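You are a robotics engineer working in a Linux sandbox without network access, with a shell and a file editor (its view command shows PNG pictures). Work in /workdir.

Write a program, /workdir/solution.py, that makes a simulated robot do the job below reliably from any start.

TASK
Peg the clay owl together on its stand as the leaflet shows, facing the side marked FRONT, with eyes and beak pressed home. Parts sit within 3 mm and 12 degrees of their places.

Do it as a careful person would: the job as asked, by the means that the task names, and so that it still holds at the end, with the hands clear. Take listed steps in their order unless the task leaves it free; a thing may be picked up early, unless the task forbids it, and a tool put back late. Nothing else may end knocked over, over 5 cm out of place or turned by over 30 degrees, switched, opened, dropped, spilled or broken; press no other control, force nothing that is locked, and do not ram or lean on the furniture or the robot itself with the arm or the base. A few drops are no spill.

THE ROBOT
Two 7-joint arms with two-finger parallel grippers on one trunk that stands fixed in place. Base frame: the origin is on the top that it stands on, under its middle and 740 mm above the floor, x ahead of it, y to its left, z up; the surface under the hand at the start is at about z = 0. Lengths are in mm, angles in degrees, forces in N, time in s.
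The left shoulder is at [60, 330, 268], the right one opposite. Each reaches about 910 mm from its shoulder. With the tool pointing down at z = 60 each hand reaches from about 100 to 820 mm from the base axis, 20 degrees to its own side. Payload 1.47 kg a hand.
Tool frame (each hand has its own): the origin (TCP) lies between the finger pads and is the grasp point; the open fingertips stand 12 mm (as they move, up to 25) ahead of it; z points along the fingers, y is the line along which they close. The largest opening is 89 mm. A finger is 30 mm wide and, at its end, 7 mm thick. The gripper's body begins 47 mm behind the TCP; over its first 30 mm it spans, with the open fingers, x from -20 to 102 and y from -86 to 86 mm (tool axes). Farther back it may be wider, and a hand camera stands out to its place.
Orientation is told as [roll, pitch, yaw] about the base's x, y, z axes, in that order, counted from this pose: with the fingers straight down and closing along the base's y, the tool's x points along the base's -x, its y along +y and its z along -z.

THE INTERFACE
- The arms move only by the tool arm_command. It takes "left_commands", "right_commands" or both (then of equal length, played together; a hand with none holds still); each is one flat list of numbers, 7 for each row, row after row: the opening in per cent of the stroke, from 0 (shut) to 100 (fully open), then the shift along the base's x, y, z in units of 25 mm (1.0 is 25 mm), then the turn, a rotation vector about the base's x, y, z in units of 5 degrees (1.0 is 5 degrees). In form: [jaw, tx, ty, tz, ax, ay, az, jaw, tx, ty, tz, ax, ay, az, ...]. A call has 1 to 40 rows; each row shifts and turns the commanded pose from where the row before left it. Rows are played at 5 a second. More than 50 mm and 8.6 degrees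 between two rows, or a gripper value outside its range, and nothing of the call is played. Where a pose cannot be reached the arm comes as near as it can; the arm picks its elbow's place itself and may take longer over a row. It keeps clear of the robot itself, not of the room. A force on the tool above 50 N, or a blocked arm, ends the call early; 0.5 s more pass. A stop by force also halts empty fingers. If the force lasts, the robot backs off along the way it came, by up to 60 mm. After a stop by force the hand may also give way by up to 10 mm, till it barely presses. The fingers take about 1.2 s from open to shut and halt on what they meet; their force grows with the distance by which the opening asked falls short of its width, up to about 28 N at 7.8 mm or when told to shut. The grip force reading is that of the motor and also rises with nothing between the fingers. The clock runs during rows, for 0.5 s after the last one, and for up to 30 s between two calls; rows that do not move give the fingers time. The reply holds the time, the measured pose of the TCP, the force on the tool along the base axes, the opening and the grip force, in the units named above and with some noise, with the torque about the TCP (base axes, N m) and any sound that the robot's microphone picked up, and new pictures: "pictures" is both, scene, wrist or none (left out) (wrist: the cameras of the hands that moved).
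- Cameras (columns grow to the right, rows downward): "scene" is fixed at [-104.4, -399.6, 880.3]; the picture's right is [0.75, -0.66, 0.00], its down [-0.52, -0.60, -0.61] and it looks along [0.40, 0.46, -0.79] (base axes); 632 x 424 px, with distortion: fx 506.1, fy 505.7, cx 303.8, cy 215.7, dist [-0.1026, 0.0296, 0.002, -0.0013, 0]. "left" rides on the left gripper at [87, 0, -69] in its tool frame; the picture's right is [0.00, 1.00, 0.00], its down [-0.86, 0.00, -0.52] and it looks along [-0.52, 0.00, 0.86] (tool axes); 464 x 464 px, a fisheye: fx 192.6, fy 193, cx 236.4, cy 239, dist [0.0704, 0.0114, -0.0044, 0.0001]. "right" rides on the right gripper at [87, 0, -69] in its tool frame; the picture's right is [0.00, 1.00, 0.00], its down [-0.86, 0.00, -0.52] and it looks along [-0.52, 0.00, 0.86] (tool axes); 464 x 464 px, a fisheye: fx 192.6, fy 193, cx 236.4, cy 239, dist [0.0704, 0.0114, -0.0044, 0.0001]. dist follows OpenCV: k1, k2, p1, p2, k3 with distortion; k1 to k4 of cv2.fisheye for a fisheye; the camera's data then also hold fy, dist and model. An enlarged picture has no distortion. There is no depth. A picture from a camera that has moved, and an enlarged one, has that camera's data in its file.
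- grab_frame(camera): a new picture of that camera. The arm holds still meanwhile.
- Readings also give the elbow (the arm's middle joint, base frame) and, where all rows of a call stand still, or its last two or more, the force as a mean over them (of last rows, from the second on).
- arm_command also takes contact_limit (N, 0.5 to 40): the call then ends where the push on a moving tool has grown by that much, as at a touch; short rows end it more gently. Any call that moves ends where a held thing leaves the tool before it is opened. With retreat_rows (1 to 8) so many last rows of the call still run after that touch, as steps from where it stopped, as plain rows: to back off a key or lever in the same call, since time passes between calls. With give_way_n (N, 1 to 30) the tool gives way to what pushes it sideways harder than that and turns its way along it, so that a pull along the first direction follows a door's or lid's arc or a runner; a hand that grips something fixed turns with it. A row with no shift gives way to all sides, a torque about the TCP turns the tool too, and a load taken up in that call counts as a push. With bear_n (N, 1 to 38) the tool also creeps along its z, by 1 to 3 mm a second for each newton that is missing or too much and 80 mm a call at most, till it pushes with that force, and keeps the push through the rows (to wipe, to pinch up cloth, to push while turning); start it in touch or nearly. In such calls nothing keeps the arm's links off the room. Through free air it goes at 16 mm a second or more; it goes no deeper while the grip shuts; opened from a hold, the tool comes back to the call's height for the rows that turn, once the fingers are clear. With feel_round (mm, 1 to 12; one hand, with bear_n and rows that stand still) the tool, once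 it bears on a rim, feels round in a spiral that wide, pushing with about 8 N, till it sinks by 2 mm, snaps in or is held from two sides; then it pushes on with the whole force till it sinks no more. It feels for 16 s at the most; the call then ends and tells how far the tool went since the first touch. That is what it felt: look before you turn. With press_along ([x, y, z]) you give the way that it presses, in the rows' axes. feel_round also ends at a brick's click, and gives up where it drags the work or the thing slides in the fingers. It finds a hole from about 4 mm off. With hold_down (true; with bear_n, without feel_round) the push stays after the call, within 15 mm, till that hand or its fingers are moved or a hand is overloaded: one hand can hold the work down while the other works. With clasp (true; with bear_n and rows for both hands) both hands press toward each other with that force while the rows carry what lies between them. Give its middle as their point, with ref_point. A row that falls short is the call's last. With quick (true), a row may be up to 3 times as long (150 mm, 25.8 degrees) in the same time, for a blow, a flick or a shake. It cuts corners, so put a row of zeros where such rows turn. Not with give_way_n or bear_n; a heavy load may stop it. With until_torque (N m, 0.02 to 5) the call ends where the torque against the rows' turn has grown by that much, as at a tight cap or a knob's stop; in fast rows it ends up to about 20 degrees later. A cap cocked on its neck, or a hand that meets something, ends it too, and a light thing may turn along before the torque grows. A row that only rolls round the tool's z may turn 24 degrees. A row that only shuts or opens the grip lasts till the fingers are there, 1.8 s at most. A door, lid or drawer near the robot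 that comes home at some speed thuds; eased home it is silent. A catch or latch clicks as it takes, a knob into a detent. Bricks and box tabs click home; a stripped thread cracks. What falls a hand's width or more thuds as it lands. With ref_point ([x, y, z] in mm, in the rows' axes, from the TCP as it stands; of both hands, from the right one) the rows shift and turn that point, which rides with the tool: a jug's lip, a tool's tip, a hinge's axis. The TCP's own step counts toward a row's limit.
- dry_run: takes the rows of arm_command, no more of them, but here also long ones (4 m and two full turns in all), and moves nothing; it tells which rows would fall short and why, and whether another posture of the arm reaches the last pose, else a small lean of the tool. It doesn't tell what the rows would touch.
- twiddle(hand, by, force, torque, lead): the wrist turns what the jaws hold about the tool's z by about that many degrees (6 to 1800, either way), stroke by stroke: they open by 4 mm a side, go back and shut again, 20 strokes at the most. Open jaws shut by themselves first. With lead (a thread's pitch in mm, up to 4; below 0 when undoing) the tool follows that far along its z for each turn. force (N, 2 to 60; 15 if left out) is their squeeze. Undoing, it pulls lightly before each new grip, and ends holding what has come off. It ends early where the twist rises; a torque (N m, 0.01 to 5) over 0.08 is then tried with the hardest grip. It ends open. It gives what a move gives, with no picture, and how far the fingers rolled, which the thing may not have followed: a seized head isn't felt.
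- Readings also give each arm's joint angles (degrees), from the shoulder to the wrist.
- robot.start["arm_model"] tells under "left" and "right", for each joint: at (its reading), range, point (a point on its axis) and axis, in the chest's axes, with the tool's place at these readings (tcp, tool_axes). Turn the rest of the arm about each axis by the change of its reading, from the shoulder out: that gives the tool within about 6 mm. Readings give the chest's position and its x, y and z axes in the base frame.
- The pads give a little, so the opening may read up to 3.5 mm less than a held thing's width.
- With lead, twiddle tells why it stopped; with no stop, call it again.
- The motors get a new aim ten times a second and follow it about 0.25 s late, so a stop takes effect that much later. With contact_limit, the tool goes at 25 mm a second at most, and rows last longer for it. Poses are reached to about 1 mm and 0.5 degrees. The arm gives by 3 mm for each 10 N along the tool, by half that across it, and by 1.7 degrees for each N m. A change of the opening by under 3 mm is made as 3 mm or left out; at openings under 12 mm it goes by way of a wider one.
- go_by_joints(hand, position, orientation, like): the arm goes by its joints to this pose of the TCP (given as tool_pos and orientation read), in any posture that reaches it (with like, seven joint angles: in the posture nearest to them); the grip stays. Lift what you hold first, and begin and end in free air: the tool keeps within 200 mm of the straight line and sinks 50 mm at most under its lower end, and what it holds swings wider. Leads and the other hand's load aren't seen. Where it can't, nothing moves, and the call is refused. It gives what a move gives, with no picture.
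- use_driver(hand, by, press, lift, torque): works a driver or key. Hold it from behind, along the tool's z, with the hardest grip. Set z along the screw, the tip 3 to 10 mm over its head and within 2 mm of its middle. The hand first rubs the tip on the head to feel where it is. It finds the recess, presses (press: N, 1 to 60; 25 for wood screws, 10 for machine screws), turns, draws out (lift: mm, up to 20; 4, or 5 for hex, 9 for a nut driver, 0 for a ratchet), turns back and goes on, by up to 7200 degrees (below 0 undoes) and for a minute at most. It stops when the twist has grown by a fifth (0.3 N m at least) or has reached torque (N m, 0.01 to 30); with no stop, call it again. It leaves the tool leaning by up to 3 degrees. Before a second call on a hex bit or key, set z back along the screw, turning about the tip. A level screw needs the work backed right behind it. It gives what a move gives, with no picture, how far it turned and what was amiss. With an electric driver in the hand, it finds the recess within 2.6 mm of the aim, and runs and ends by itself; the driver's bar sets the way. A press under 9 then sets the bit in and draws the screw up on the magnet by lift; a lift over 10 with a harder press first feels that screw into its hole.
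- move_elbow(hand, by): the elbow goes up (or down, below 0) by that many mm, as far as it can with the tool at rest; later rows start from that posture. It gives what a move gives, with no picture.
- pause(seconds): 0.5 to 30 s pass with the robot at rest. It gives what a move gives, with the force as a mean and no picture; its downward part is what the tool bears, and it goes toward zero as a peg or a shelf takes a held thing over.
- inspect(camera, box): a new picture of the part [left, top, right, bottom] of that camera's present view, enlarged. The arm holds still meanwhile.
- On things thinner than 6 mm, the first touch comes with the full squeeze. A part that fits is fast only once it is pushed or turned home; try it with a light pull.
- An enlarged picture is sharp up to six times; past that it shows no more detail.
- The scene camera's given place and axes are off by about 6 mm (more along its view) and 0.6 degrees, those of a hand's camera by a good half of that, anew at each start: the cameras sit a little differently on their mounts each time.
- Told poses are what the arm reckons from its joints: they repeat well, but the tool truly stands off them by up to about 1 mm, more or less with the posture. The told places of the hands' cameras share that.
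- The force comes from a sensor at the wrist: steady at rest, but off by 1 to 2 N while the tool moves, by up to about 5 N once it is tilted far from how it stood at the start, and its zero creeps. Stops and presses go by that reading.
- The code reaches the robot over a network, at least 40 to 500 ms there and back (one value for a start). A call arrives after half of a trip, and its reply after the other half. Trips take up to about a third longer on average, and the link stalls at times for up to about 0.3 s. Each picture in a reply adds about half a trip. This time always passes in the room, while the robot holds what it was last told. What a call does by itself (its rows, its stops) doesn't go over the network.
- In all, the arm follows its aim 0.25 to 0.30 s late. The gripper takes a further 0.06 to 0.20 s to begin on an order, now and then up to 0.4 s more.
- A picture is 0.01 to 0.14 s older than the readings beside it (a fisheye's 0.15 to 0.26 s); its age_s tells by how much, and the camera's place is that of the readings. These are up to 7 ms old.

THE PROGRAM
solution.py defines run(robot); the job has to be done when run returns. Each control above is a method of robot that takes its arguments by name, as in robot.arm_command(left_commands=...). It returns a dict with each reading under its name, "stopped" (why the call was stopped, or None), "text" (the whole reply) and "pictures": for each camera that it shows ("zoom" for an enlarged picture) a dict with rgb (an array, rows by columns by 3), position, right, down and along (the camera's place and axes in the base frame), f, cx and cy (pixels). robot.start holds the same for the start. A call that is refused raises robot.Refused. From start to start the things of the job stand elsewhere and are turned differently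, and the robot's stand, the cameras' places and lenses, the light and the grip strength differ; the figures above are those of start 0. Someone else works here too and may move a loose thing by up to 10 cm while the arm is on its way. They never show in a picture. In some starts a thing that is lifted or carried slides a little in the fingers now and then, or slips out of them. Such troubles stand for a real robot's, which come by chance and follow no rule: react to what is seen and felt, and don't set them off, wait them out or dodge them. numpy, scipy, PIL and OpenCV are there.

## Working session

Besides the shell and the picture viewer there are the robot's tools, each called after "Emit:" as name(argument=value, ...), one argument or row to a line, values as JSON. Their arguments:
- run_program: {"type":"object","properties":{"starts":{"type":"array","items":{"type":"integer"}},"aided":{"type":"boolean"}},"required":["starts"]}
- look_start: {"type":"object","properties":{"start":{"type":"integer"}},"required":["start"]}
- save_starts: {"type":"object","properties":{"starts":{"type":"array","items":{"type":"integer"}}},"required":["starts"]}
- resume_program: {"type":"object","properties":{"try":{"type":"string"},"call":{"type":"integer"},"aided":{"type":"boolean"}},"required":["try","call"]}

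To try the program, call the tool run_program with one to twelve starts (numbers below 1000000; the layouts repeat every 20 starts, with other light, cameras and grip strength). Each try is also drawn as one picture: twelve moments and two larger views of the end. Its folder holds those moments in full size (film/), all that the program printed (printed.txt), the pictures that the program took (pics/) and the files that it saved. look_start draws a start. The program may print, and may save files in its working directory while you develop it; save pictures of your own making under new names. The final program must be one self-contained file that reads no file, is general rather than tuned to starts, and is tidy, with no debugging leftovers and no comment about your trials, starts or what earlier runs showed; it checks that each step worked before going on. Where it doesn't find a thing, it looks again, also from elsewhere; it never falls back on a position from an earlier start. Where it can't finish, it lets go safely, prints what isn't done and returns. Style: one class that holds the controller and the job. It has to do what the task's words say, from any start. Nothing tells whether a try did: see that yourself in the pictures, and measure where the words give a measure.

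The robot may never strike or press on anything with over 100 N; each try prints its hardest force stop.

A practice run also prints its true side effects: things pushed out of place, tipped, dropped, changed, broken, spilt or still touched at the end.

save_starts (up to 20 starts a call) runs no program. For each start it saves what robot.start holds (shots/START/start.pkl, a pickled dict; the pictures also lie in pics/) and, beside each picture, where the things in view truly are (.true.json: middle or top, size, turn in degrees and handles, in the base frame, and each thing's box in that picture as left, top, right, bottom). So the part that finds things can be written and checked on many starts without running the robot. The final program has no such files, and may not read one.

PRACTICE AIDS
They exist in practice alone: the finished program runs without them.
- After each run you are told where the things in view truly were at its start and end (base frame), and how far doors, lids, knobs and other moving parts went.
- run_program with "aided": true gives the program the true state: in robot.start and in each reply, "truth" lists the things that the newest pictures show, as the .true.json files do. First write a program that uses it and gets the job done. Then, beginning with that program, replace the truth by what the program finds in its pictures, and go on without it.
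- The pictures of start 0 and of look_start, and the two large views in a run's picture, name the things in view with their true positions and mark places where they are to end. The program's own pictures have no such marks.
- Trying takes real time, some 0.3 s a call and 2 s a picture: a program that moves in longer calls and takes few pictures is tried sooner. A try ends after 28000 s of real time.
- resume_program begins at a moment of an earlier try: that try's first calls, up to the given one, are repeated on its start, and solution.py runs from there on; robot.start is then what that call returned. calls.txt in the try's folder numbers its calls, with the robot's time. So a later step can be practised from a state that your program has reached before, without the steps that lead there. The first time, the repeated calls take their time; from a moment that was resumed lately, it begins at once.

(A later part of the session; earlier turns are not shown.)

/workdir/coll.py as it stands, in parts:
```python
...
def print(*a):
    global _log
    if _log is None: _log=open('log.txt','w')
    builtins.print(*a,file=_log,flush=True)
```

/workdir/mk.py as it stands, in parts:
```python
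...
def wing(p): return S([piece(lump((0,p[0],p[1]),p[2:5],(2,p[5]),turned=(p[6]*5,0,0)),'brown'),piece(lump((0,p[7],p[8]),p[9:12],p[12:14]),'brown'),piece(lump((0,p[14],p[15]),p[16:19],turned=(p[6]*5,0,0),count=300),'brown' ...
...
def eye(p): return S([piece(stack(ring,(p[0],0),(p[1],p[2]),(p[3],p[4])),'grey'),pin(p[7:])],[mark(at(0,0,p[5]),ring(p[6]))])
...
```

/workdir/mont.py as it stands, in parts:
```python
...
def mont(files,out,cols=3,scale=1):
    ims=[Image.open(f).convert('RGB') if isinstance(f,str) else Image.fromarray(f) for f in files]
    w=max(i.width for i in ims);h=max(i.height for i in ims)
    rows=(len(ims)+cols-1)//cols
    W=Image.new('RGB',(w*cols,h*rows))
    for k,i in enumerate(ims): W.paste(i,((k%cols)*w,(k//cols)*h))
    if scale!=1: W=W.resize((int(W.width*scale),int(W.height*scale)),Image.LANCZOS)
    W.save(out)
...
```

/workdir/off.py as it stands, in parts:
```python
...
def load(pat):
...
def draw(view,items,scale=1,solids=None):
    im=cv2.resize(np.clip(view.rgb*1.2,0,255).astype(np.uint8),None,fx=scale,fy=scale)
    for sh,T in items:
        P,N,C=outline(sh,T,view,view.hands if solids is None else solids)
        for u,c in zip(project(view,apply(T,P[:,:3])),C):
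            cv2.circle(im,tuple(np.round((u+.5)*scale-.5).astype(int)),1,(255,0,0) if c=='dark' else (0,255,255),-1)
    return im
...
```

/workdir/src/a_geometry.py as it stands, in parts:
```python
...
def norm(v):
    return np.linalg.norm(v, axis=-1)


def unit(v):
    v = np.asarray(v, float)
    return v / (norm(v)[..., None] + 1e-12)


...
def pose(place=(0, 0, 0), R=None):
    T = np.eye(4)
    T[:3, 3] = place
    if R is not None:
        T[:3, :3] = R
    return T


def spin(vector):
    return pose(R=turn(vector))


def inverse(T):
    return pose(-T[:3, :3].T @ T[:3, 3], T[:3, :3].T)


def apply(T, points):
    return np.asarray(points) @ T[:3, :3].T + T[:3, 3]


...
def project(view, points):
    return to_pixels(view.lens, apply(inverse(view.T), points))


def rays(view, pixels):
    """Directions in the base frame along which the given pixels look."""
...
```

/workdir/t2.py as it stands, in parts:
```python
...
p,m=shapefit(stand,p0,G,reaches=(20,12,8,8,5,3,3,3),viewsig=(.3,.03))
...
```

```bash
cd /workdir && cat src/e_vision.py coll.py
```

```text
# ---------------------------------------------------------------- seeing

TABLE_TINT = np.array([-0.27, -0.11])  # log of red and of blue over green, where the grey clay has none


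def ramp(value, low, high):
    return np.clip((value - low) / (high - low), 0, 1)


def tints(rgb):
    logs = np.log(rgb + 4.0)
    return logs[..., 0] - logs[..., 1], logs[..., 2] - logs[..., 1], rgb[..., 1]


def likeness(rgb, colour):
    """How well white-balanced pixels match a named colour, from 0 to 1."""
    red, blue, light = tints(rgb)
    if colour == "green":
        return ramp(red, -0.09, -0.17) * ramp(blue, 0.14, 0.06)
    if colour == "brown":
        return ramp(red, 0.22, 0.34) * ramp(blue + red, -0.25, -0.1)
    if colour == "orange":
        return ramp(red, 0.24, 0.38) * ramp(blue + red, 0.0, -0.12)
    if colour == "red":
        return ramp(red, 0.22, 0.34)
    if colour == "wood":
        return ramp(red, -0.08, -0.01) * ramp(red, 0.32, 0.22) * ramp(blue, -0.03, -0.11)
    if colour == "grey":
        return ramp(red, -0.15, -0.08) * ramp(red, 0.2, 0.12) * ramp(blue, -0.2, -0.1) * ramp(light, 20, 36)
    return ramp(light, 62, 42) * ramp(np.abs(red), 0.2, 0.12)


def sample(image, pixels):
    pixels = np.asarray(pixels, np.float32)
    return cv2.remap(image, pixels[..., 0], pixels[..., 1], cv2.INTER_LINEAR, borderMode=cv2.BORDER_REPLICATE)


def rim_points(points, pixels, spacing):
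    """Evenly spaced points on the outline of a convex piece, and their outward normals in the picture."""
    hull = cv2.convexHull(pixels.astype(np.float32), returnPoints=False)[:, 0]
    after = np.roll(hull, -1)
    sides = pixels[after] - pixels[hull]
    ends = np.cumsum(norm(sides))
    count = int(np.clip(ends[-1] / spacing, 10, 160))
    along = (np.arange(count) + 0.5) * ends[-1] / count
    i = np.searchsorted(ends, along)
    share = ((ends[i] - along) / (norm(sides[i]) + 1e-9))[:, None]
    return share * points[hull[i]] + (1 - share) * points[after[i]], unit(sides[i][:, ::-1] * [1, -1])


def hidden(eye, points, solids, grown=0.4, slack=1.0):
    """Which points the solids, a list of (pose, pieces), hide from the eye."""
    out = np.zeros(len(points), bool)
    length = norm(points - eye)
    for T, pieces in solids:
        into = inverse(T)
        start, ends = apply(into, eye), apply(into, points)
        ways = (ends - start) / length[:, None]
        for part in pieces:
            to = part.middle - start
            if part.colour == "camera" and norm(to) < 70:
                continue
            along = np.clip(ways @ to, 0, length)
            near = ~out & (to @ to - along * (2 * (ways @ to) - along) < (part.reach + grown) ** 2)
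            if near.any():
                out[near] = ray_span(part, start, ends[near], grown) < 1 - slack / length[near]
    return out


def outline(shape, T, view, solids=(), spacing=5.0):
    """The visible edge points of a shape at T, in its own axes, with their normals and colours."""
    into = inverse(view.T) @ T
    eye = inverse(into)[:3, 3]
    found = [(np.zeros((0, shape.pieces[0].points.shape[1])), np.zeros((0, 2)), np.zeros(0, "U6"))]
    for part in shape.pieces + shape.marks:
        if part.colour is None or part.colour == "dark" and unit(eye - part.middle) @ part.normal < 0.2:
            continue
        pixels = to_pixels(view.lens, apply(into, part.points[:, :3]))
        points, normals = rim_points(part.points, pixels, spacing / (2 if part.colour in ("dark", "wood") else 1))
        keep = np.ones(len(points), bool)
        for other in shape.pieces:
            if part.colour == "dark":
                lifted = points[:, :3] + part.normal * 1.5
                if piece_distance(other, part.middle) > 0.5:
                    keep &= ray_span(other, eye, lifted, 1.0) > 1
            elif other is not part:
                keep &= ray_span(other, eye, points[:, :3]) > (1e6 if other.colour == part.colour else 1)
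        found.append((points[keep], normals[keep], np.full(keep.sum(), part.colour, "U6")))
    points, normals, colours = map(np.concatenate, zip(*found))
    pixels = to_pixels(view.lens, apply(into, points[:, :3]))
    keep = ((pixels > 4) & (pixels < np.array(view.rgb.shape[1::-1]) - 5)).all(1)
    keep[keep] = ~hidden(view.T[:3, 3], apply(T, points[keep, :3]), solids)
    return points[keep], normals[keep], colours[keep]


def find_edges(view, pixels, normals, colours, reach):
    """How far along each normal the edge lies in the picture, and how sure that is."""
    steps = np.arange(-reach - 4, reach + 5)
    lines = pixels[:, None] + steps[:, None] * normals[:, None]
    beside = (normals[:, ::-1] * [1, -1])[:, None]
    profile = sum(sample(view.rgb, lines + k * beside) for k in (-1, 0, 1)) / 3
    wide = (profile[:, :-1] + profile[:, 1:]) / 2
    inner, outer = wide[:, :-7], wide[:, 7:]
    slope = norm(profile[:, 2:] - profile[:, :-2])
    peak = slope[:, 3:-3]
    score = np.zeros_like(peak)
    for colour in set(colours):
        k = colours == colour
        if colour == "dark":
            score[k] = ramp(np.log((outer[k, :, 1] + 8) / (profile[k, 2:-6, 1] + 8)), 0.15, 0.6)
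        else:
            score[k] = likeness(inner[k], colour) * (1 - 0.7 * likeness(outer[k], colour))
    score *= (peak >= slope[:, 2:-4]) & (peak >= slope[:, 4:-2])
    score *= ramp(peak, 5, 20) * np.sqrt(peak / (peak.max(1, keepdims=True) + 1e-6))
    best = (score * np.exp(-0.7 * (steps[4:-4] / reach) ** 2)).argmax(1)
    rows = np.arange(len(best))
    a, b, c = (slope[rows, best + k] for k in (2, 3, 4))
    return steps[best + 4] + np.clip((c - a) / (4 * b - 2 * a - 2 * c + 1e-6), -0.5, 0.5), score[rows, best]


def pixel_pull(view, points, normals):
    """Pixels of points in a view without distortion, and how each moves along its normal as its point moves."""
    local = apply(inverse(view.T), points)
    a = np.c_[normals, -(normals * local[:, :2]).sum(1) / local[:, 2]] * (view.lens.K[0, 0] / local[:, 2:])
    return to_pixels(view.lens, local), a @ view.T[:3, :3].T


SIGHTS = all_round(300)
ATTITUDES = np.array([turn_onto(d, Z) for d in all_round(70)])
ATTITUDES = (axis_turns(2, np.radians(np.arange(0, 360, 24)))[:, None] @ ATTITUDES).reshape(-1, 3, 3)


def silhouettes(shape, count=28):
    """For each of SIGHTS, points and normals of the outline of a shape's clay, in its own axes."""
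    clay = [p.points for p in shape.pieces if p.colour != "wood"]
    every = np.concatenate(clay)
    out = []
    for sight in SIGHTS:
        axes = turn_onto(Z, sight)[:, :2]
        scale = 90 / shape.reach
        image = np.zeros((200, 200), np.uint8)
        for points in clay:
            flat = (points - shape.middle) @ axes * scale + 100
            cv2.fillConvexPoly(image, cv2.convexHull(flat.round().astype(np.int32)), 1)
        line = max(cv2.findContours(image, cv2.RETR_EXTERNAL, cv2.CHAIN_APPROX_NONE)[0], key=len)[:, 0]
        i = np.arange(count) * len(line) // count
        normals = unit((line[(i + 4) % len(line)] - line[i - 4])[:, ::-1] * [-1, 1])
        flat = (line[i] - 100) / scale
        depth = ((every - shape.middle) @ sight)[cKDTree((every - shape.middle) @ axes).query(flat)[1]]
        out.append([flat @ axes.T + depth[:, None] * sight, normals @ axes.T])
    return np.array(out, np.float32)


def edge_map(view, colour):
    """Per pixel: signed distance to the rim of what has this colour, its direction, and whether bare table shows."""
    smooth = cv2.GaussianBlur(view.rgb, (0, 0), 1.0)
    mask = (likeness(smooth, colour) > 0.5).astype(np.uint8)
    if colour == "grey":
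        mask = cv2.morphologyEx(mask, cv2.MORPH_OPEN, np.ones((5, 5), np.uint8))
        cv2.drawContours(mask, cv2.findContours(mask, cv2.RETR_EXTERNAL, cv2.CHAIN_APPROX_SIMPLE)[0], -1, 1, -1)
        mask &= likeness(smooth, "green") < 0.5
    distance = (np.minimum(cv2.distanceTransform(1 - mask, cv2.DIST_L2, 5), 500)
                - np.minimum(cv2.distanceTransform(mask, cv2.DIST_L2, 5), 500))
    slope = unit(np.dstack(np.gradient(cv2.GaussianBlur(distance, (0, 0), 2.0))[::-1]))
    return np.dstack([distance, slope, likeness(smooth, "green")]).astype(np.float32)


def likely_poses(shape, views, maps, middles, attitudes, keep=4):
    """Fits many first guesses to the coloured patches in the views; gives the best distinct poses."""
    if shape.silhouettes is None:
        shape.silhouettes = silhouettes(shape)
    R, t = np.float32(attitudes), np.float32(middles)
    for soft, share in ((6, 1), (5, 1), (4, 0.5), (3, 1), (3, 0.5), (2, 1), (1.5, 0.5), (1, 1), (1, 1), (1, 1)):
        H = np.tile(np.diag([0.3] * 3 + [0.004 * shape.reach ** 2 * 20] * 3), (len(R), 1, 1))
        G, cost = np.zeros((len(R), 6, 1)), np.zeros(len(R))
        for view, edges in zip(views, maps):
            eye = view.T[:3, 3]
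            which = (np.einsum("nij,ni->nj", R, eye - t) @ SIGHTS.T).argmax(1)
            arms, normals = np.moveaxis(shape.silhouettes[which] @ R.transpose(0, 2, 1)[:, None], 1, 0)
            seen = sample(edges, project(view, arms + t[:, None]))
            miss = seen[..., 0] * (((t - eye) @ view.T[:3, 2]) / view.lens.K[0, 0])[:, None]
            agree = ramp((seen[..., 1:3] * unit(normals @ view.T[:3, :2])).sum(-1), 0.3, 0.8)
            bare = seen[..., 3] * (miss > 0)
            cost += (np.minimum(np.abs(miss) + 1.5 * (1 - agree), 1.5) + bare * np.minimum(miss, 4)).mean(1)
            weight = agree * (1 / (1 + (miss / soft) ** 2) + 0.5 * bare / (1 + np.abs(miss) / soft))
            J = np.concatenate([normals, np.cross(arms, normals)], -1)
            Jt = (J * weight[..., None]).transpose(0, 2, 1)
            H += Jt @ J
            G -= Jt @ miss[..., None]
        step = np.linalg.solve(H, G)[..., 0]
        order = np.argsort(cost)[:max(int(share * len(R)), min(len(R), 60))]
        R = np.float32(Rotation.from_rotvec(step[order, 3:]).as_matrix() @ R[order])
        t, cost = np.float32(t + step[:, :3])[order], cost[order] / len(views)
    best = []
    for Rk, tk, ck in zip(Rotation.from_matrix(R).as_matrix(), t, cost):
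        T = pose(tk - Rk @ shape.middle, Rk)
        if ck < cost[0] + 0.35 and all(differ(shape, T, B) > 4 for _, B in best):
            best.append((ck, T))
        if len(best) == keep:
            break
    return best


def nearest_twin(shape, T, to):
    """Of the poses that look the same as T, the one that is turned most like another."""
    if shape.twins == 0:
        return pose(T[:3, 3], turn_onto(to[:3, 2], T[:3, 2]) @ to[:3, :3])
    return min((T @ spin(Z * 360 * k / shape.twins) for k in range(shape.twins)), key=lambda A: apart(A, to)[1])


def differ(shape, A, B):
    """How far, at the most, a shape's points lie apart in two poses."""
    return norm(apply(nearest_twin(shape, A, B), shape.hull) - apply(B, shape.hull)).max()

import pickle, time
from PIL import Image
class Coll:
    """data collection helper (uses truth)"""
    def __init__(s,robot):
        s.robot=robot; s.r=robot.start; s.rng=np.random.default_rng(0)
        s.truth=robot.start['truth']; s.log=[]
        s.mount={h:inverse(s.tool(h))@camera_pose(s.r['pictures'][h]) for h in HANDS}
        s.lens=lens_of(s.r['pictures']['left']); s.scene=Record(T=camera_pose(s.r['pictures']['scene']),lens=lens_of(s.r['pictures']['scene']))
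        s.jaw={h:100 for h in HANDS}
        tall=s.find('tall peg block')[0]['centre']; s.stand=np.array([tall[0]-63,tall[1]-200,0])
        I=np.eye(4); S=pose(s.stand)
        s.fixed=[box(I,(-2e3,-2e3,-500),(2e3,2e3,0)),box(S,(380,-2e3,-500),(2e3,2e3,2e3)),box(S,(-2e3,-2e3,-500),(2e3,-600,2e3)),
            box(S,(-75,-75,0),(75,75,35)),box(S,(-8,-8,0),(8,8,120))]
        for t in s.truth:
            T=pose(t['centre'],turn(Z*t['yaw'])); h=np.array(t['size'])/2
            if t['name']=='owl leaflet':
                L=pose([*t['centre'][:2],0],turn(Z*(t['yaw']+90)))@pose([-97,0,0],turn(Y*28))
                s.fixed.append(box(L,(0,-212,-50),(300,212,302)))
            elif t['tilt'] in(0,) : s.fixed.append(box(T,-h,h))
            else: s.fixed.append(box(pose([*t['centre'][:2],0]),(-25,-25,0),(25,25,2*t['centre'][2]+8)))
    def find(s,n): return [t for t in s.truth if t['name']==n]
    def tool(s,h): return tool_pose(s.r,h)
    def q(s,h): return np.array(s.r[h+'_joint angles'])
    def room(s,h,q):
        c,r,l=arm_balls(h,q,hand_balls(s.r[h+'_width']))
        oc,orad,_=arm_balls(OTHER[h],s.q(OTHER[h]),hand_balls(s.r[OTHER[h]+'_width']))
        m=l>=2; marg=np.where(l[m]==8,8,22)
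        g=np.min([(box_distance(b,c[:,m])-r[m]-marg).min(1) for b in s.fixed],0)
        g=np.minimum(g,ball_gap(c[:,m],r[m],np.r_[oc[0],MAST_BALLS[:,:3]],np.r_[orad,MAST_BALLS[:,3]])-20)
        g=np.minimum(g,ball_gap(c[:,l>=6],r[l>=6],c[:,l<=3],r[l<=3])-10)
        g=np.minimum(g,ball_gap(c[:,l==5],r[l==5],c[:,l<=2],r[l<=2])-10)
        g=np.minimum(g,ball_gap(c[:,-3:],r[-3:],c[:,(l==5)|(l==4)],r[(l==5)|(l==4)])-8)
        return g
    def clear(s,h,a,b,lim=0):
        n=int(np.abs(a-b).max()/2.5)+2
        return s.room(h,np.linspace(a,b,n)).min()>=lim
    def path(s,h,goal):
        a=s.q(h); lim=min(0,s.room(h,a)[0]-1)
        if s.clear(h,a,goal,lim): return [goal]
        for sc in(10,20,30,45,60):
            V=np.clip((a+goal)/2+s.rng.normal(0,sc,(60,7)),JOINT_LOW+8,JOINT_HIGH-8); V=V[s.room(h,V)>5]
            V=V[np.argsort(norm(V-a)+norm(V-goal))]
            for v in V[:15]:
                if s.clear(h,a,v,lim) and s.clear(h,v,goal): return [v,goal]
    def go(s,h,Ts):
        if isinstance(Ts,np.ndarray): Ts=[Ts]
        Q=np.concatenate([postures(h,T) for T in Ts])
        if not len(Q): return False
        g=s.room(h,Q); ok=(g>0)&(agility(h,Q)>.08); Q=Q[ok]; g=g[ok]
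        for q in Q[np.argsort(norm(Q-s.q(h))-np.minimum(g,30))][:3]:
            P=s.path(h,q)
            if P is None: continue
            for w in P:
                a=s.q(h); n=int(np.abs(w-a).max()/60)+1
                for v in np.linspace(a,w,n+1)[1:]:
                    T=tool_of(h,v); t0=s.r['clock']; t1=time.time(); a=s.q(h)
                    try: s.r=s.robot.go_by_joints(hand=h,position=T[:3,3].tolist(),orientation=orientation_of(T).tolist(),like=v.tolist())
                    except s.robot.Refused as e:
                        print('REFUSED',h,e,np.round(v),s.room(h,v)); return False
                    print('go',h,'dq %.0f qerr %.1f perr %.1f %.2f dt %.1f real %.1f'%(np.abs(v-a).max(),np.abs(s.q(h)-v).max(),*apart(T,s.tool(h)),s.r['clock']-t0,time.time()-t1),s.r['stopped'])
            return True
        return False
    def move(s,h,T,jaw=None,step=30,ang=8,extra=0,start=None,**kw):
        A=s.tool(h) if start is None else start; d=T[:3,3]-A[:3,3]; w=turn_vector(T[:3,:3]@A[:3,:3].T)
        n=int(max(1,np.ceil(norm(d)/step),np.ceil(norm(w)/ang)))
        if jaw is not None: s.jaw[h]=jaw
        rows=[float(v) for v in[s.jaw[h],*(d/n/25),*(w/n/5)]]*n+[float(s.jaw[h]),0,0,0,0,0,0]*extra
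        s.r=s.robot.arm_command(**{h+'_commands':rows},**kw)
        if s.r['stopped']: print('STOP',s.r['stopped'])
        return s.r
    def look_poses(s,h,P,az,el,dist=168,rolls=range(0,360,30)):
        d=-turn(Z*az)@turn(-Y*el)@X; R=turn_onto(Z,d)
        return [pose(P-d*dist,R@turn(Z*r))@inverse(s.mount[h]) for r in rolls]
    def zoom(s,h,P,size,name):
        v=s.scene if h=='scene' else Record(T=s.tool(h)@s.mount[h],lens=s.lens)
        u=project(v,P); w=max(size/norm(P-v.T[:3,3])*v.lens.K[0,0]/2,38)
        lim=[632,424]*2 if h=='scene' else [464]*4
        b=[int(round(np.clip(a,0,m))) for a,m in zip((u[0]-w,u[1]-w,u[0]+w,u[1]+w),lim)]
        r=s.robot.inspect(camera=h,box=b); z=r['pictures']['zoom']
        z.update(hand=h,box=b,truth=r.get('truth'),reply={k:v for k,v in s.r.items() if k!='pictures'})
        Image.fromarray(z['rgb']).save(name+'.png'); pickle.dump(z,open(name+'.pkl','wb')); return z
    def settle(s): s.r=s.robot.pause(seconds=.5)
    def park(s,h):
        y=-SIDE[h]
        return s.go(h,[pose([330,y*400 if h=='left' else s.stand[1]-420,330],turn(Z*a)@TOOL_DOWN) for a in(-30,0,30)])
_log=None
import builtins
def print(*a):
    global _log
    if _log is None: _log=open('log.txt','w')
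    builtins.print(*a,file=_log,flush=True)
```

```bash
cd /workdir && cat off.py mk.py t2.py t3.py exp.py mont.py
```

```text
"offline helpers"
import glob,pickle,time,sys
for f in sorted(glob.glob('/workdir/src/[a-e]_*.py')): exec(compile(open(f).read(),f,'exec'))
from mont import mont
np.set_printoptions(precision=2,suppress=True,linewidth=200)
from PIL import Image
import os
_g={}
def gains(run,h):
    if (run,h) not in _g:
        im=cv2.blur(np.array(Image.open(f'{run}/pics/000_{h}.png').convert('RGB')).astype(np.float32),(5,5))
        r,b,l=tints(im); m=(r<-.12)&(b<-.05)&(l>50)
        _g[run,h]=np.exp([TABLE_TINT[0]-np.median(r[m]),0,TABLE_TINT[1]-np.median(b[m])])*110/np.median(l[m])
    return _g[run,h]
def load(pat):
    out=[]
    for f in sorted(glob.glob(pat+'.pkl')):
        z=pickle.load(open(f,'rb')); run=os.path.dirname(f); r=z['reply']
        out.append(Record(rgb=(z['rgb']*gains(run,z['hand'])).astype(np.float32),T=camera_pose(z),told=camera_pose(z),lens=lens_of(z),hand=z['hand'],name=f,run=run,reply=r,
            hands=[(tool_pose(r,h),hand_pieces(round(r[h+'_width']))) for h in HANDS]))
        v=out[-1]
        if v.hand!='scene': v.told=pose((tool_pose(r,v.hand)@[86.7,0,-69.2,1])[:3],v.told[:3,:3]); v.T=v.told@MOUNTS.get((run,v.hand),np.eye(4))
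    return out
MOUNTS=pickle.load(open('mounts.pkl','rb')) if os.path.exists('mounts.pkl') else {}
def draw(view,items,scale=1,solids=None):
    im=cv2.resize(np.clip(view.rgb*1.2,0,255).astype(np.uint8),None,fx=scale,fy=scale)
    for sh,T in items:
        P,N,C=outline(sh,T,view,view.hands if solids is None else solids)
        for u,c in zip(project(view,apply(T,P[:,:3])),C):
            cv2.circle(im,tuple(np.round((u+.5)*scale-.5).astype(int)),1,(255,0,0) if c=='dark' else (0,255,255),-1)
    return im
from scipy.optimize import least_squares
def shapefit(make,p0,groups,reaches=(20,12,8,5,3,3),sig=None,viewsig=(.5,.05),mounts=None,fitmount=True,verbose=True,rot=5):
    """groups: list of Record(T,views). make(p)->shape. index-free: derivative through nearest vertices"""
    p=np.array(p0,float); n=len(p); sig=np.full(n,2.) if sig is None else np.array(sig,float)
    views=[v for g in groups for v in g.views]
    keys=sorted({(v.run,v.hand) for v in views}); mounts={} if mounts is None else mounts
    for k in keys: mounts.setdefault(k,np.eye(4))
    for v in views:
        if not hasattr(v,'off'): v.off=np.zeros(6)
    def place(v):
        T=v.told@mounts[v.run,v.hand]; v.T=pose(T[:3,3]+v.off[:3],turn(v.off[3:])@T[:3,:3])
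    N=n+6*(len(groups)+len(views)+len(keys)); rad=np.pi/180
    for reach in reaches:
        sh=make(p); parts=sh.pieces+sh.marks; D=[[] for _ in parts]
        for i in range(n):
            for eps in(1e-5,-1e-5,1e-7):
                q=p.copy(); q[i]+=eps; s2=make(q)
                if all(a.points.shape==b.points.shape and np.abs(a.points-b.points).max()<1e-2 for a,b in zip(parts,s2.pieces+s2.marks)): break
            for d,a,b in zip(D,parts,s2.pieces+s2.marks): d.append((b.points-a.points)/eps if a.points.shape==b.points.shape and np.abs(a.points-b.points).max()<1e-2 else 0*a.points)
        for d,a in zip(D,parts): a.points=np.concatenate([a.points]+d,1)
        H=np.zeros((N,N));G=np.zeros(N);res=[];iv=0
        for ig,g in enumerate(groups):
            for v in g.views:
                place(v); P,Nn,C=outline(sh,g.T,v,v.hands+getattr(g,'solids',[]))
                if len(P):
                    W=apply(g.T,P[:,:3]); u,a=pixel_pull(v,W,Nn); d,w=find_edges(v,u,Nn,C,reach)
                    res.append(d[w>.3]); v.res=d[w>.3]; w=w/(1+(d/(reach/4))**2)*np.where(C=='dark',2,1)
                    J=np.zeros((len(P),N)); J[:,:n]=np.einsum('pkj,pj->pk',P[:,3:].reshape(len(P),n,3),a@g.T[:3,:3])
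                    o=n+6*ig; J[:,o:o+6]=np.c_[a,np.cross(W-g.T[:3,3],a)*rad]
                    Jv=-np.c_[a,np.cross(W-v.T[:3,3],a)*rad]; o=n+6*(len(groups)+iv); J[:,o:o+6]=Jv
                    o=n+6*(len(groups)+len(views)+keys.index((v.run,v.hand))); J[:,o:o+6]=np.c_[Jv[:,:3]@v.T[:3,:3],Jv[:,3:]@v.T[:3,:3]]
                    H+=J.T@(J*w[:,None]);G+=J.T@(w*d)
                iv+=1
        pr=np.r_[sig,[5,5,5,rot,rot,5]*len(groups),([viewsig[0]]*3+[viewsig[1]]*3)*len(views),([3]*3+[.4]*3 if fitmount else [1e-4]*6)*len(keys)]**-2.
        x0=np.r_[p-p0,np.zeros(6*len(groups)),np.concatenate([v.off for v in views]),np.zeros(6*len(keys))]
        x=np.linalg.solve(H+np.diag(pr),G-pr*x0); p+=x[:n]; x=x[n:].reshape(-1,6)
        for g,d in zip(groups,x): g.T=pose(g.T[:3,3]+d[:3],turn(d[3:])@g.T[:3,:3])
        for v,d in zip(views,x[len(groups):]): v.off+=d
        for k,d in zip(keys,x[len(groups)+len(views):]): mounts[k]=mounts[k]@pose(d[:3],turn(d[3:]))
        for v in views: place(v)
    res=np.concatenate(res)
    if verbose:
        print('n',len(res),'med',np.median(np.abs(res)).round(2),'p90',np.percentile(np.abs(res),90).round(2),'p',p.round(2).tolist())
        for g in groups: print('  T',g.T[:3,3],'tilt',angle_between(g.T[:3,2],Z).round(1),'x',g.T[:3,0])
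        print('  off std',np.std([v.off for v in views],0))
        if fitmount:
            for k in keys: print('  ',k,mounts[k][:3,3],turn_vector(mounts[k][:3,:3]))
    return p,mounts
def at(x,y,z,yaw=0): return pose((x,y,z),turn(Z*yaw))
from off import *
def S(P,M=(),**k): return Record(pieces=P,marks=list(M),**k)
def peg(p=(8,3,9.5,12,5,1)): return piece(stack(oblong,(p[0],p[1],2),(p[0],p[1],-p[2]),(p[4],p[5],-p[3])),'wood')
PEG=[8,3,9.5,12,5,1]
def tuft(p): return S([piece(lump((0,0,p[0]),p[1:4],p[4:6],floor=0),'brown'),peg(p[6:])])
tuft.p=[1,8,6,20,2,2]+PEG
def tail(p): return S([piece(lump((0,0,p[0]),p[1:4],(2,p[4]),floor=0),'brown')]+[piece(lump((s*p[5],0,p[6]),p[7:10],(2,p[4]),turned=(0,s*p[10]*5,0),floor=0),'brown') for s in(1,-1)]+[peg(p[11:])])
tail.p=[13,6,6,19,2, 7,13,6.5,6,19,3]+PEG
def foot(p): return S([piece(lump((0,p[0],p[1]),p[2:5],p[5:7],floor=0),'orange'),piece(lump((0,p[7],p[8]),p[9:12],count=300),'orange')]+[piece(lump((s*p[12],p[13],p[8]),p[9:12],turned=(0,0,s*p[14]*5),count=300),'orange') for s in(1,-1)]+[peg(p[15:])])
foot.p=[0,5,8.5,10,8,2.5,2.5,-12.5,4,3.3,6,4,6,-11.5,3]+PEG
def wing(p): return S([piece(lump((0,p[0],p[1]),p[2:5],(2,p[5]),turned=(p[6]*5,0,0)),'brown'),piece(lump((0,p[7],p[8]),p[9:12],p[12:14]),'brown'),piece(lump((0,p[14],p[15]),p[16:19],turned=(p[6]*5,0,0),count=300),'brown')]+[piece(lump((s*p[19],p[20],p[21]),p[16:19],turned=(p[6]*5,s*p[22]*5,0),count=300),'brown') for s in(1,-1)]+[peg(p[23:])])
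wing.p=[-19,-14,14,4.5,24,2,-1, -6,5,10.5,13,5.5,2.5,2.5, -22,-35,4,3,10,7,-22,-32,0]+PEG
def pin(p=(2,8,12,.6)): return piece(stack(ring,(p[0],2),(p[0],-p[1]),(p[3],-p[2])),'wood')
def beak(p): return S([piece(stack(ring,(p[0],0),(p[1],p[2]),(p[3],p[4])),'orange')])
beak.p=[7,6.3,8,.8,19]
def eye(p): return S([piece(stack(ring,(p[0],0),(p[1],p[2]),(p[3],p[4])),'grey'),pin(p[7:])],[mark(at(0,0,p[5]),ring(p[6]))])
eye.p=[10.5,10.5,8,5,9.5,9.7,4.7, 2,8,12,.6]
def centre(V,colour):
    A=np.zeros((3,3));b=np.zeros(3)
    for v in V:
        d=rays(v,[[232,232]])[0];M=np.eye(3)-np.outer(d,d);A+=M;b+=M@v.T[:3,3]
    return np.linalg.solve(A,b)
def init(f,V):
    s=f(np.array(f.p,float));s=solid(s.pieces,s.marks);W=[v for v in V if int(v.name[-6:-4])>=50][:4]
    t=time.time();b=likely_poses(s,W,[edge_map(v,s.colour) for v in W],np.tile(centre(W,0),(len(ATTITUDES),1)),ATTITUDES)
    print([round(c,2) for c,_ in b],time.time()-t);return Record(T=b[0][1],views=V)
def tinit(f,V,c,yaw,tilt):
    s=f(np.array(f.p,float));s=solid(s.pieces,s.marks);E=[edge_map(v,s.colour) for v in V];best=[]
    for a in(0,180):
        for sg in(1,-1):
            R=turn(Z*(yaw+a))@turn(X*tilt*sg);T=pose(c-R@s.middle,R);cost=0
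            for v,e in zip(V,E):
                P,N,C=outline(s,T,v);cost+=np.abs(sample(e,project(v,apply(T,P[C!='wood']))[None])[0,:,0]).mean()
            best.append((cost/len(V),T))
    c,T=min(best,key=lambda a:a[0]);print(c);return Record(T=T,views=V)
def size(s): P=np.concatenate([p.points for p in s.pieces]);return np.ptp(P,axis=0),(P.min(0)+P.max(0))/2
from off import *
def stand(p):
    L,W,pw,ph,pt,ptop,px,pl,pz=p
    return Record(pieces=[piece(stack(oblong,(pw,pw,25),(pw,pw,ph),(pt,pt,ptop)),'grey'),piece(corners((px-pl,-pl,0),(px+pl,pl,pz)),None),piece(stack(ring,(66,20),(50,36.7))+(px,0,0),None)],
      marks=[mark(at(-35,s*16,36.7,90-s*20),oblong(L,W)) for s in(1,-1)]+[mark(at(34,0,36.7,90),oblong(L,W))])
p0=[8.3,3.3,8,114,4,119,0,75,20]
G=[Record(T=at(360,50,0),views=load('runs/004_start0/stand_*')),Record(T=at(360,0,0),views=load('runs/005_start1/stand?_*'))]
p,m=shapefit(stand,p0,G,reaches=(20,12,8,8,5,3,3,3),viewsig=(.3,.03))
pickle.dump(m,open('mounts.pkl','wb'))
def plate(p):
    a,b,z,r,h,e1,e2,zc=p
    return Record(pieces=[piece(corners((-a,-b,0),(a,b,z)),'grey')],marks=[])
for g in G: g.T0=g.T.copy()
p2,_=shapefit(plate,[75,75,20,66,14,2.5,3,23],G,mounts=dict(m),fitmount=False,viewsig=(.3,.03),rot=.01)
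mound=Record(pieces=[piece(lump((0,0,23),(66,66,14),(2.5,3)),'grey')],marks=[])
mont([draw(v,[(stand(p),G[0].T0),(plate(p2),G[0].T),(mound,G[0].T0)]) for v in G[0].views[:4]],'v/m.png',4,.9)
from mk import *
ims=[];m=dict(MOUNTS);out={}
wing.p[6]=0
for f,pats in((tuft,[('004_start0/tuft',[467,-16,6],-44,95),('005_start1/tuft',[150,13,6],-8,95)]),(tail,[('004_start0/tail',[249,-97,6],86,92)]),(foot,[('004_start0/foot',[297,-208,8],119,39)]),(wing,[('004_start0/wing',[513,382,6],-160,65)])):
    print(f.__name__);G=[tinit(f,load(f'runs/{k[0]}_*'),*k[1:]) for k in pats]
    sig=[1.]*(len(f.p)-6)+[.1,.1,.2,.2,.2,.05]
    p,m=shapefit(f,f.p,G,mounts=m,sig=np.array(sig)*.1,fitmount=f is tuft,viewsig=(.3,.03),reaches=(40,30,20,20,14),verbose=False)
    p,m=shapefit(f,p,G,mounts=m,sig=sig,fitmount=f is tuft,viewsig=(.3,.03),reaches=(20,14,10,8,5,5,3,3))
    sz,mid=size(f(p));print('  size',sz,apply(G[0].T,mid))
    ims+=[draw(v,[(f(p),G[0].T)])[40:-40,40:-40] for v in G[0].views[0:8:2]];out[f.__name__]=(p,[g.T for g in G])
mont(ims,'v/m.png',4,.9);pickle.dump(out,open('fit1.pkl','wb'));pickle.dump(m,open('mounts.pkl','wb'))
def run(robot):
    c=Coll(robot)
    views=[(180,88),(180,55),(90,50),(0,55),(270,50),(135,25),(225,25),(45,25),(315,25),(180,14),(90,14),(270,14),(0,14)]
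    def shoot(h,name,P,size,views=views,dist=168,track=None):
        for az,el in sorted(views):
            if c.go(h,c.look_poses(h,np.array(P,float),az,el,dist)):
                c.settle(); z=c.zoom(h,np.array(P,float),size,f'{name}_{az%360:03d}_{el}')
                for t in z['truth'] or []:
                    if t['name']==track and norm(np.array(t['centre'])-P)>3:
                        P=t['centre']; c.fixed.append(box(pose(P),(-30,-30,-33),(30,30,33))); c.zoom(h,np.array(P,float),size,f'{name}_{az%360:03d}_{el}')
            else: print('no view',name,az,el)
    print(c.park('right'))
    sv=[(180,88),(180,55),(90,50),(0,60),(270,50),(135,25),(225,25),(90,14)]
    shoot('left','standL',c.stand+[0,0,50],150,sv,dist=220)
    shoot('left','body',c.find('owl body')[0]['centre'],90,dist=230,track='owl body')
    shoot('left','tall',c.find('tall peg block')[0]['centre'],150,sv,dist=250)
    shoot('left','head',c.find('owl head')[0]['centre'],80,sv,dist=230,track='owl head')
    print(c.park('left'))
    shoot('right','standR',c.stand+[0,0,30],230,sv,dist=260)
    shoot('right','low',c.find('low peg block')[0]['centre'],240,sv[:5],dist=260)
    shoot('right','eye',[447,-431,11],50,[(180,14),(90,14),(135,25),(180,88),(90,50),(45,14),(135,12)],dist=200)
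    shoot('right','tuft',[150,13,6],50,dist=180)
    c.park('right')
    for yaw,jaw in((0,100),(90,100),(90,25),(0,25),(45,25),(-90,0),(-45,60)):
        T=pose([330,-120,260],turn(Z*yaw)@TOOL_DOWN)
        c.go('right',T); c.move('right',T,jaw,extra=6)
        if (yaw,jaw)==(0,100): c.go('left',c.look_poses('left',np.array([330,-120,280.]),90,0,330,rolls=[90,270]))
        c.settle()
        c.zoom('left',np.array([330,-120,330.]),260,f'grip_{yaw}_{jaw}_a')
        c.zoom('left',np.array([330,-120,275.]),110,f'grip_{yaw}_{jaw}_b')
        if yaw!=90: c.zoom('right',np.array([330,-120,255.]),110,f'own_{yaw}_{jaw}')
    for k,az in enumerate((0,45)):
        c.park('right')
        if c.go('left',c.look_poses('left',np.array([0,0,200.]),az+30,10,380)):
            c.settle(); c.zoom('left',np.array([0,0,250.]),560,f'mast{k}')
import sys
from PIL import Image
def mont(files,out,cols=3,scale=1):
    ims=[Image.open(f).convert('RGB') if isinstance(f,str) else Image.fromarray(f) for f in files]
    w=max(i.width for i in ims);h=max(i.height for i in ims)
    rows=(len(ims)+cols-1)//cols
    W=Image.new('RGB',(w*cols,h*rows))
    for k,i in enumerate(ims): W.paste(i,((k%cols)*w,(k//cols)*h))
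    if scale!=1: W=W.resize((int(W.width*scale),int(W.height*scale)),Image.LANCZOS)
    W.save(out)
if __name__=='__main__':
    mont(sys.argv[4:],sys.argv[1],int(sys.argv[2]),float(sys.argv[3]))
```

```bash
cd /workdir && ls runs/004_start0/wing_*.png && python3 mont.py v/m.png 4 0.85 runs/004_start0/wing_*.png; ls runs/003_start0 runs/003_start0/pics
```

```text
runs/004_start0/wing_000_55.png
runs/004_start0/wing_045_25.png
runs/004_start0/wing_090_14.png
runs/004_start0/wing_090_50.png
runs/004_start0/wing_135_25.png
runs/004_start0/wing_180_14.png
runs/004_start0/wing_180_55.png
runs/004_start0/wing_180_88.png
runs/004_start0/wing_270_50.png
runs/003_start0:
calls.txt
film
film.png
full.pkl
full.png
leaf00.pkl
leaf00.png
leaf01.pkl
leaf01.png
leaf02.pkl
leaf02.png
leaf03.pkl
leaf03.png
leaf10.pkl
leaf10.png
leaf11.pkl
leaf11.png
leaf12.pkl
leaf12.png
leaf13.pkl
leaf13.png
leaf20.pkl
leaf20.png
leaf21.pkl
leaf21.png
leaf22.pkl
leaf22.png
leaf23.pkl
leaf23.png
pics
printed.txt
solution.py

runs/003_start0/pics:
000_left.json
000_left.png
000_right.json
000_right.png
000_scene.json
000_scene.png
003_left.json
003_left.png
004_zoom.json
004_zoom.png
005_zoom.json
005_zoom.png
006_zoom.json
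006_zoom.png
007_zoom.json
007_zoom.png
008_zoom.json
008_zoom.png
009_zoom.json
009_zoom.png
010_zoom.json
010_zoom.png
011_zoom.json
011_zoom.png
012_zoom.json
012_zoom.png
014_zoom.json
014_zoom.png
015_zoom.json
015_zoom.png
016_zoom.json
016_zoom.png
```

View /workdir/v/m.png

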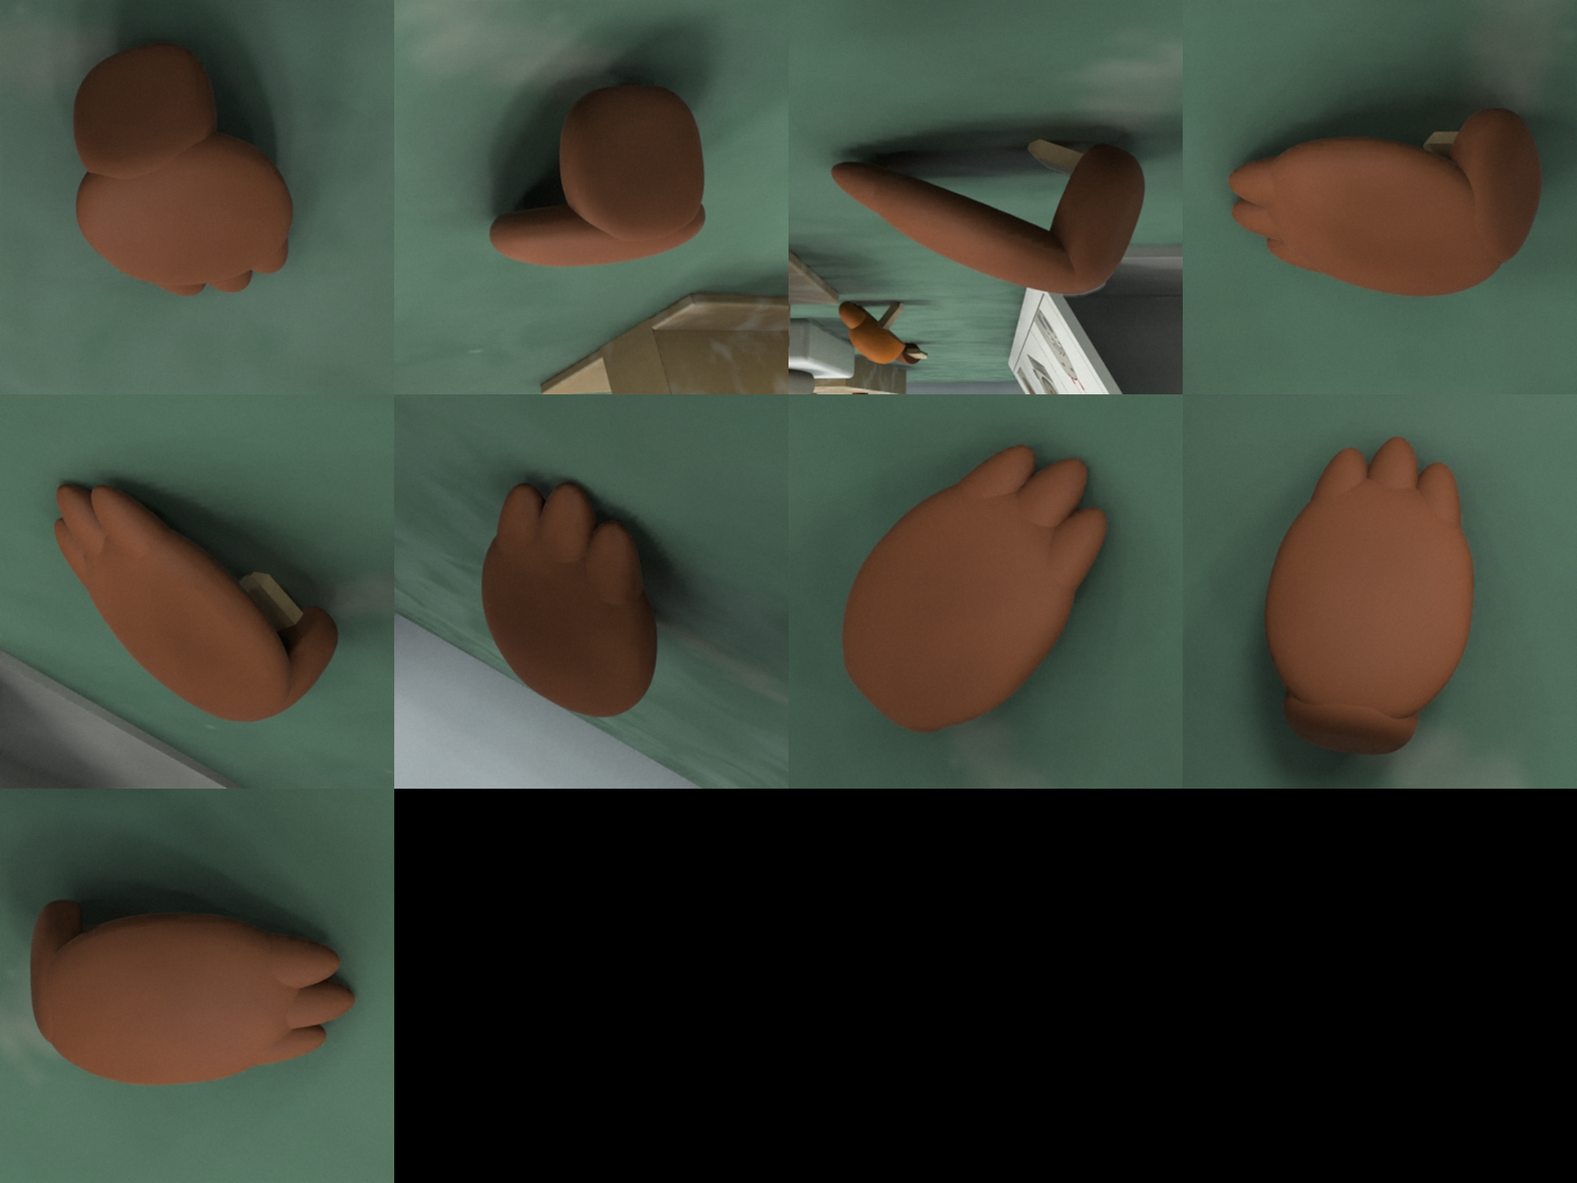

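View /workdir/start0/pics/000_scene.png

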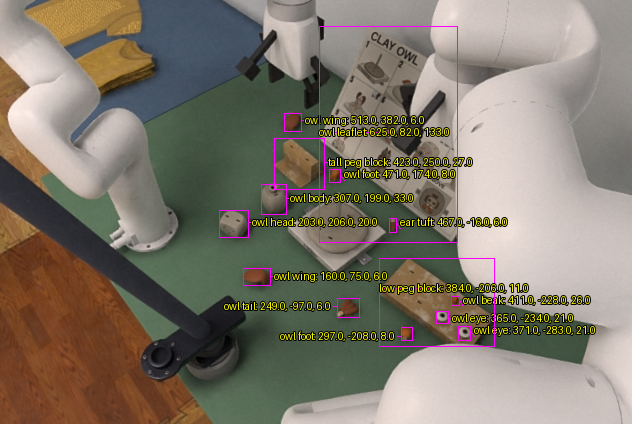

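```bash
cd /workdir && python3 t2.py && cat > t4.py <<'E'
from mk import *
V=load('runs/004_start0/wing_*')
def tri(V,obs):
    A=np.zeros((3,3));b=np.zeros(3)
    for i,u in obs.items():
        v=V[i];d=rays(v,[u])[0];M=np.eye(3)-np.outer(d,d);A+=M;b+=M@v.T[:3,3]
    P=np.linalg.solve(A,b);print(P,[norm(project(V[i],P)-u).round(1) for i,u in obs.items()]);return P
if __name__=='__main__':
    tip=tri(V,{2:(52,202),7:(253,50),8:(418,248)})
    t1=tri(V,{7:(196,64),8:(398,203)});t2=tri(V,{7:(303,80),8:(384,290)})
    pt=tri(V,{2:(283.5,172),4:(297,215),3:(286,167)})
    pr=tri(V,{2:(340,192),4:(343,272)})
    x=unit(t1-t2);z=unit(pr-pt);print(x,z,x@z)
    x=unit(x-z*(x@z));T=pose(pt+12*z,np.c_[x,np.cross(z,x),z])
    if apply(inverse(T),tip)[1]>0:T=T@spin(Z*180)
    print(T,apply(inverse(T),[tip,t1,t2]))
    pickle.dump(T,open('wingT.pkl','wb'))
    wing.p[6]=0
    mont([draw(v,[(wing(np.array(wing.p,float)),T)]) for v in V[:8]],'v/m.png',4,.7)
E
python3 t4.py
```

```text
n 2125 med 0.07 p90 0.22 p [8.33, 3.33, 8.07, 116.17, 2.94, 121.24, 0.0, 75.0, 20.0]
  T [359.92  50.02  -0.19] tilt 0.0 x [ 1.  0. -0.]
  T [360.01   0.14  -0.  ] tilt 0.1 x [1. 0. 0.]
  off std [0.14 0.16 0.15 0.01 0.01 0.  ]
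   ('runs/004_start0', 'left') [0.67 0.67 5.49] [-0.15  0.08  0.24]
   ('runs/005_start1', 'left') [-1.36 -0.25 -7.1 ] [-0.02  0.16  0.3 ]
   ('runs/005_start1', 'right') [-0.98 -0.57 -4.85] [-0.01  0.11  0.07]
n 2399 med 0.09 p90 0.47 p [74.48, 74.45, 17.77, 66.0, 14.0, 2.5, 3.0, 23.0]
  T [359.88  49.98   1.79] tilt 0.0 x [ 1.  0. -0.]
  T [359.99   0.08   2.03] tilt 0.1 x [1. 0. 0.]
  off std [0.18 0.26 0.21 0.01 0.01 0.01]
[486.04 372.01   1.35] [np.float64(5.6), np.float64(4.5), np.float64(2.1)]
[493.09 365.3    3.88] [np.float64(0.8), np.float64(0.9)]
[487.   380.85   3.15] [np.float64(0.4), np.float64(0.4)]
[521.95 387.9    1.4 ] [np.float64(1.3), np.float64(2.9), np.float64(2.7)]
[529.94 392.35   6.79] [np.float64(8.2), np.float64(7.6)]
[ 0.36 -0.93  0.04] [0.75 0.42 0.51] -0.09292144849714895
[[  0.44   0.49   0.75 530.99]
 [ -0.9    0.15   0.42 392.93]
 [  0.09  -0.86   0.51   7.49]
 [  0.     0.     0.     1.  ]] [[ -1.43 -20.06 -45.72]
 [  7.87 -19.78 -41.94]
 [ -8.76 -19.78 -40.39]]
```

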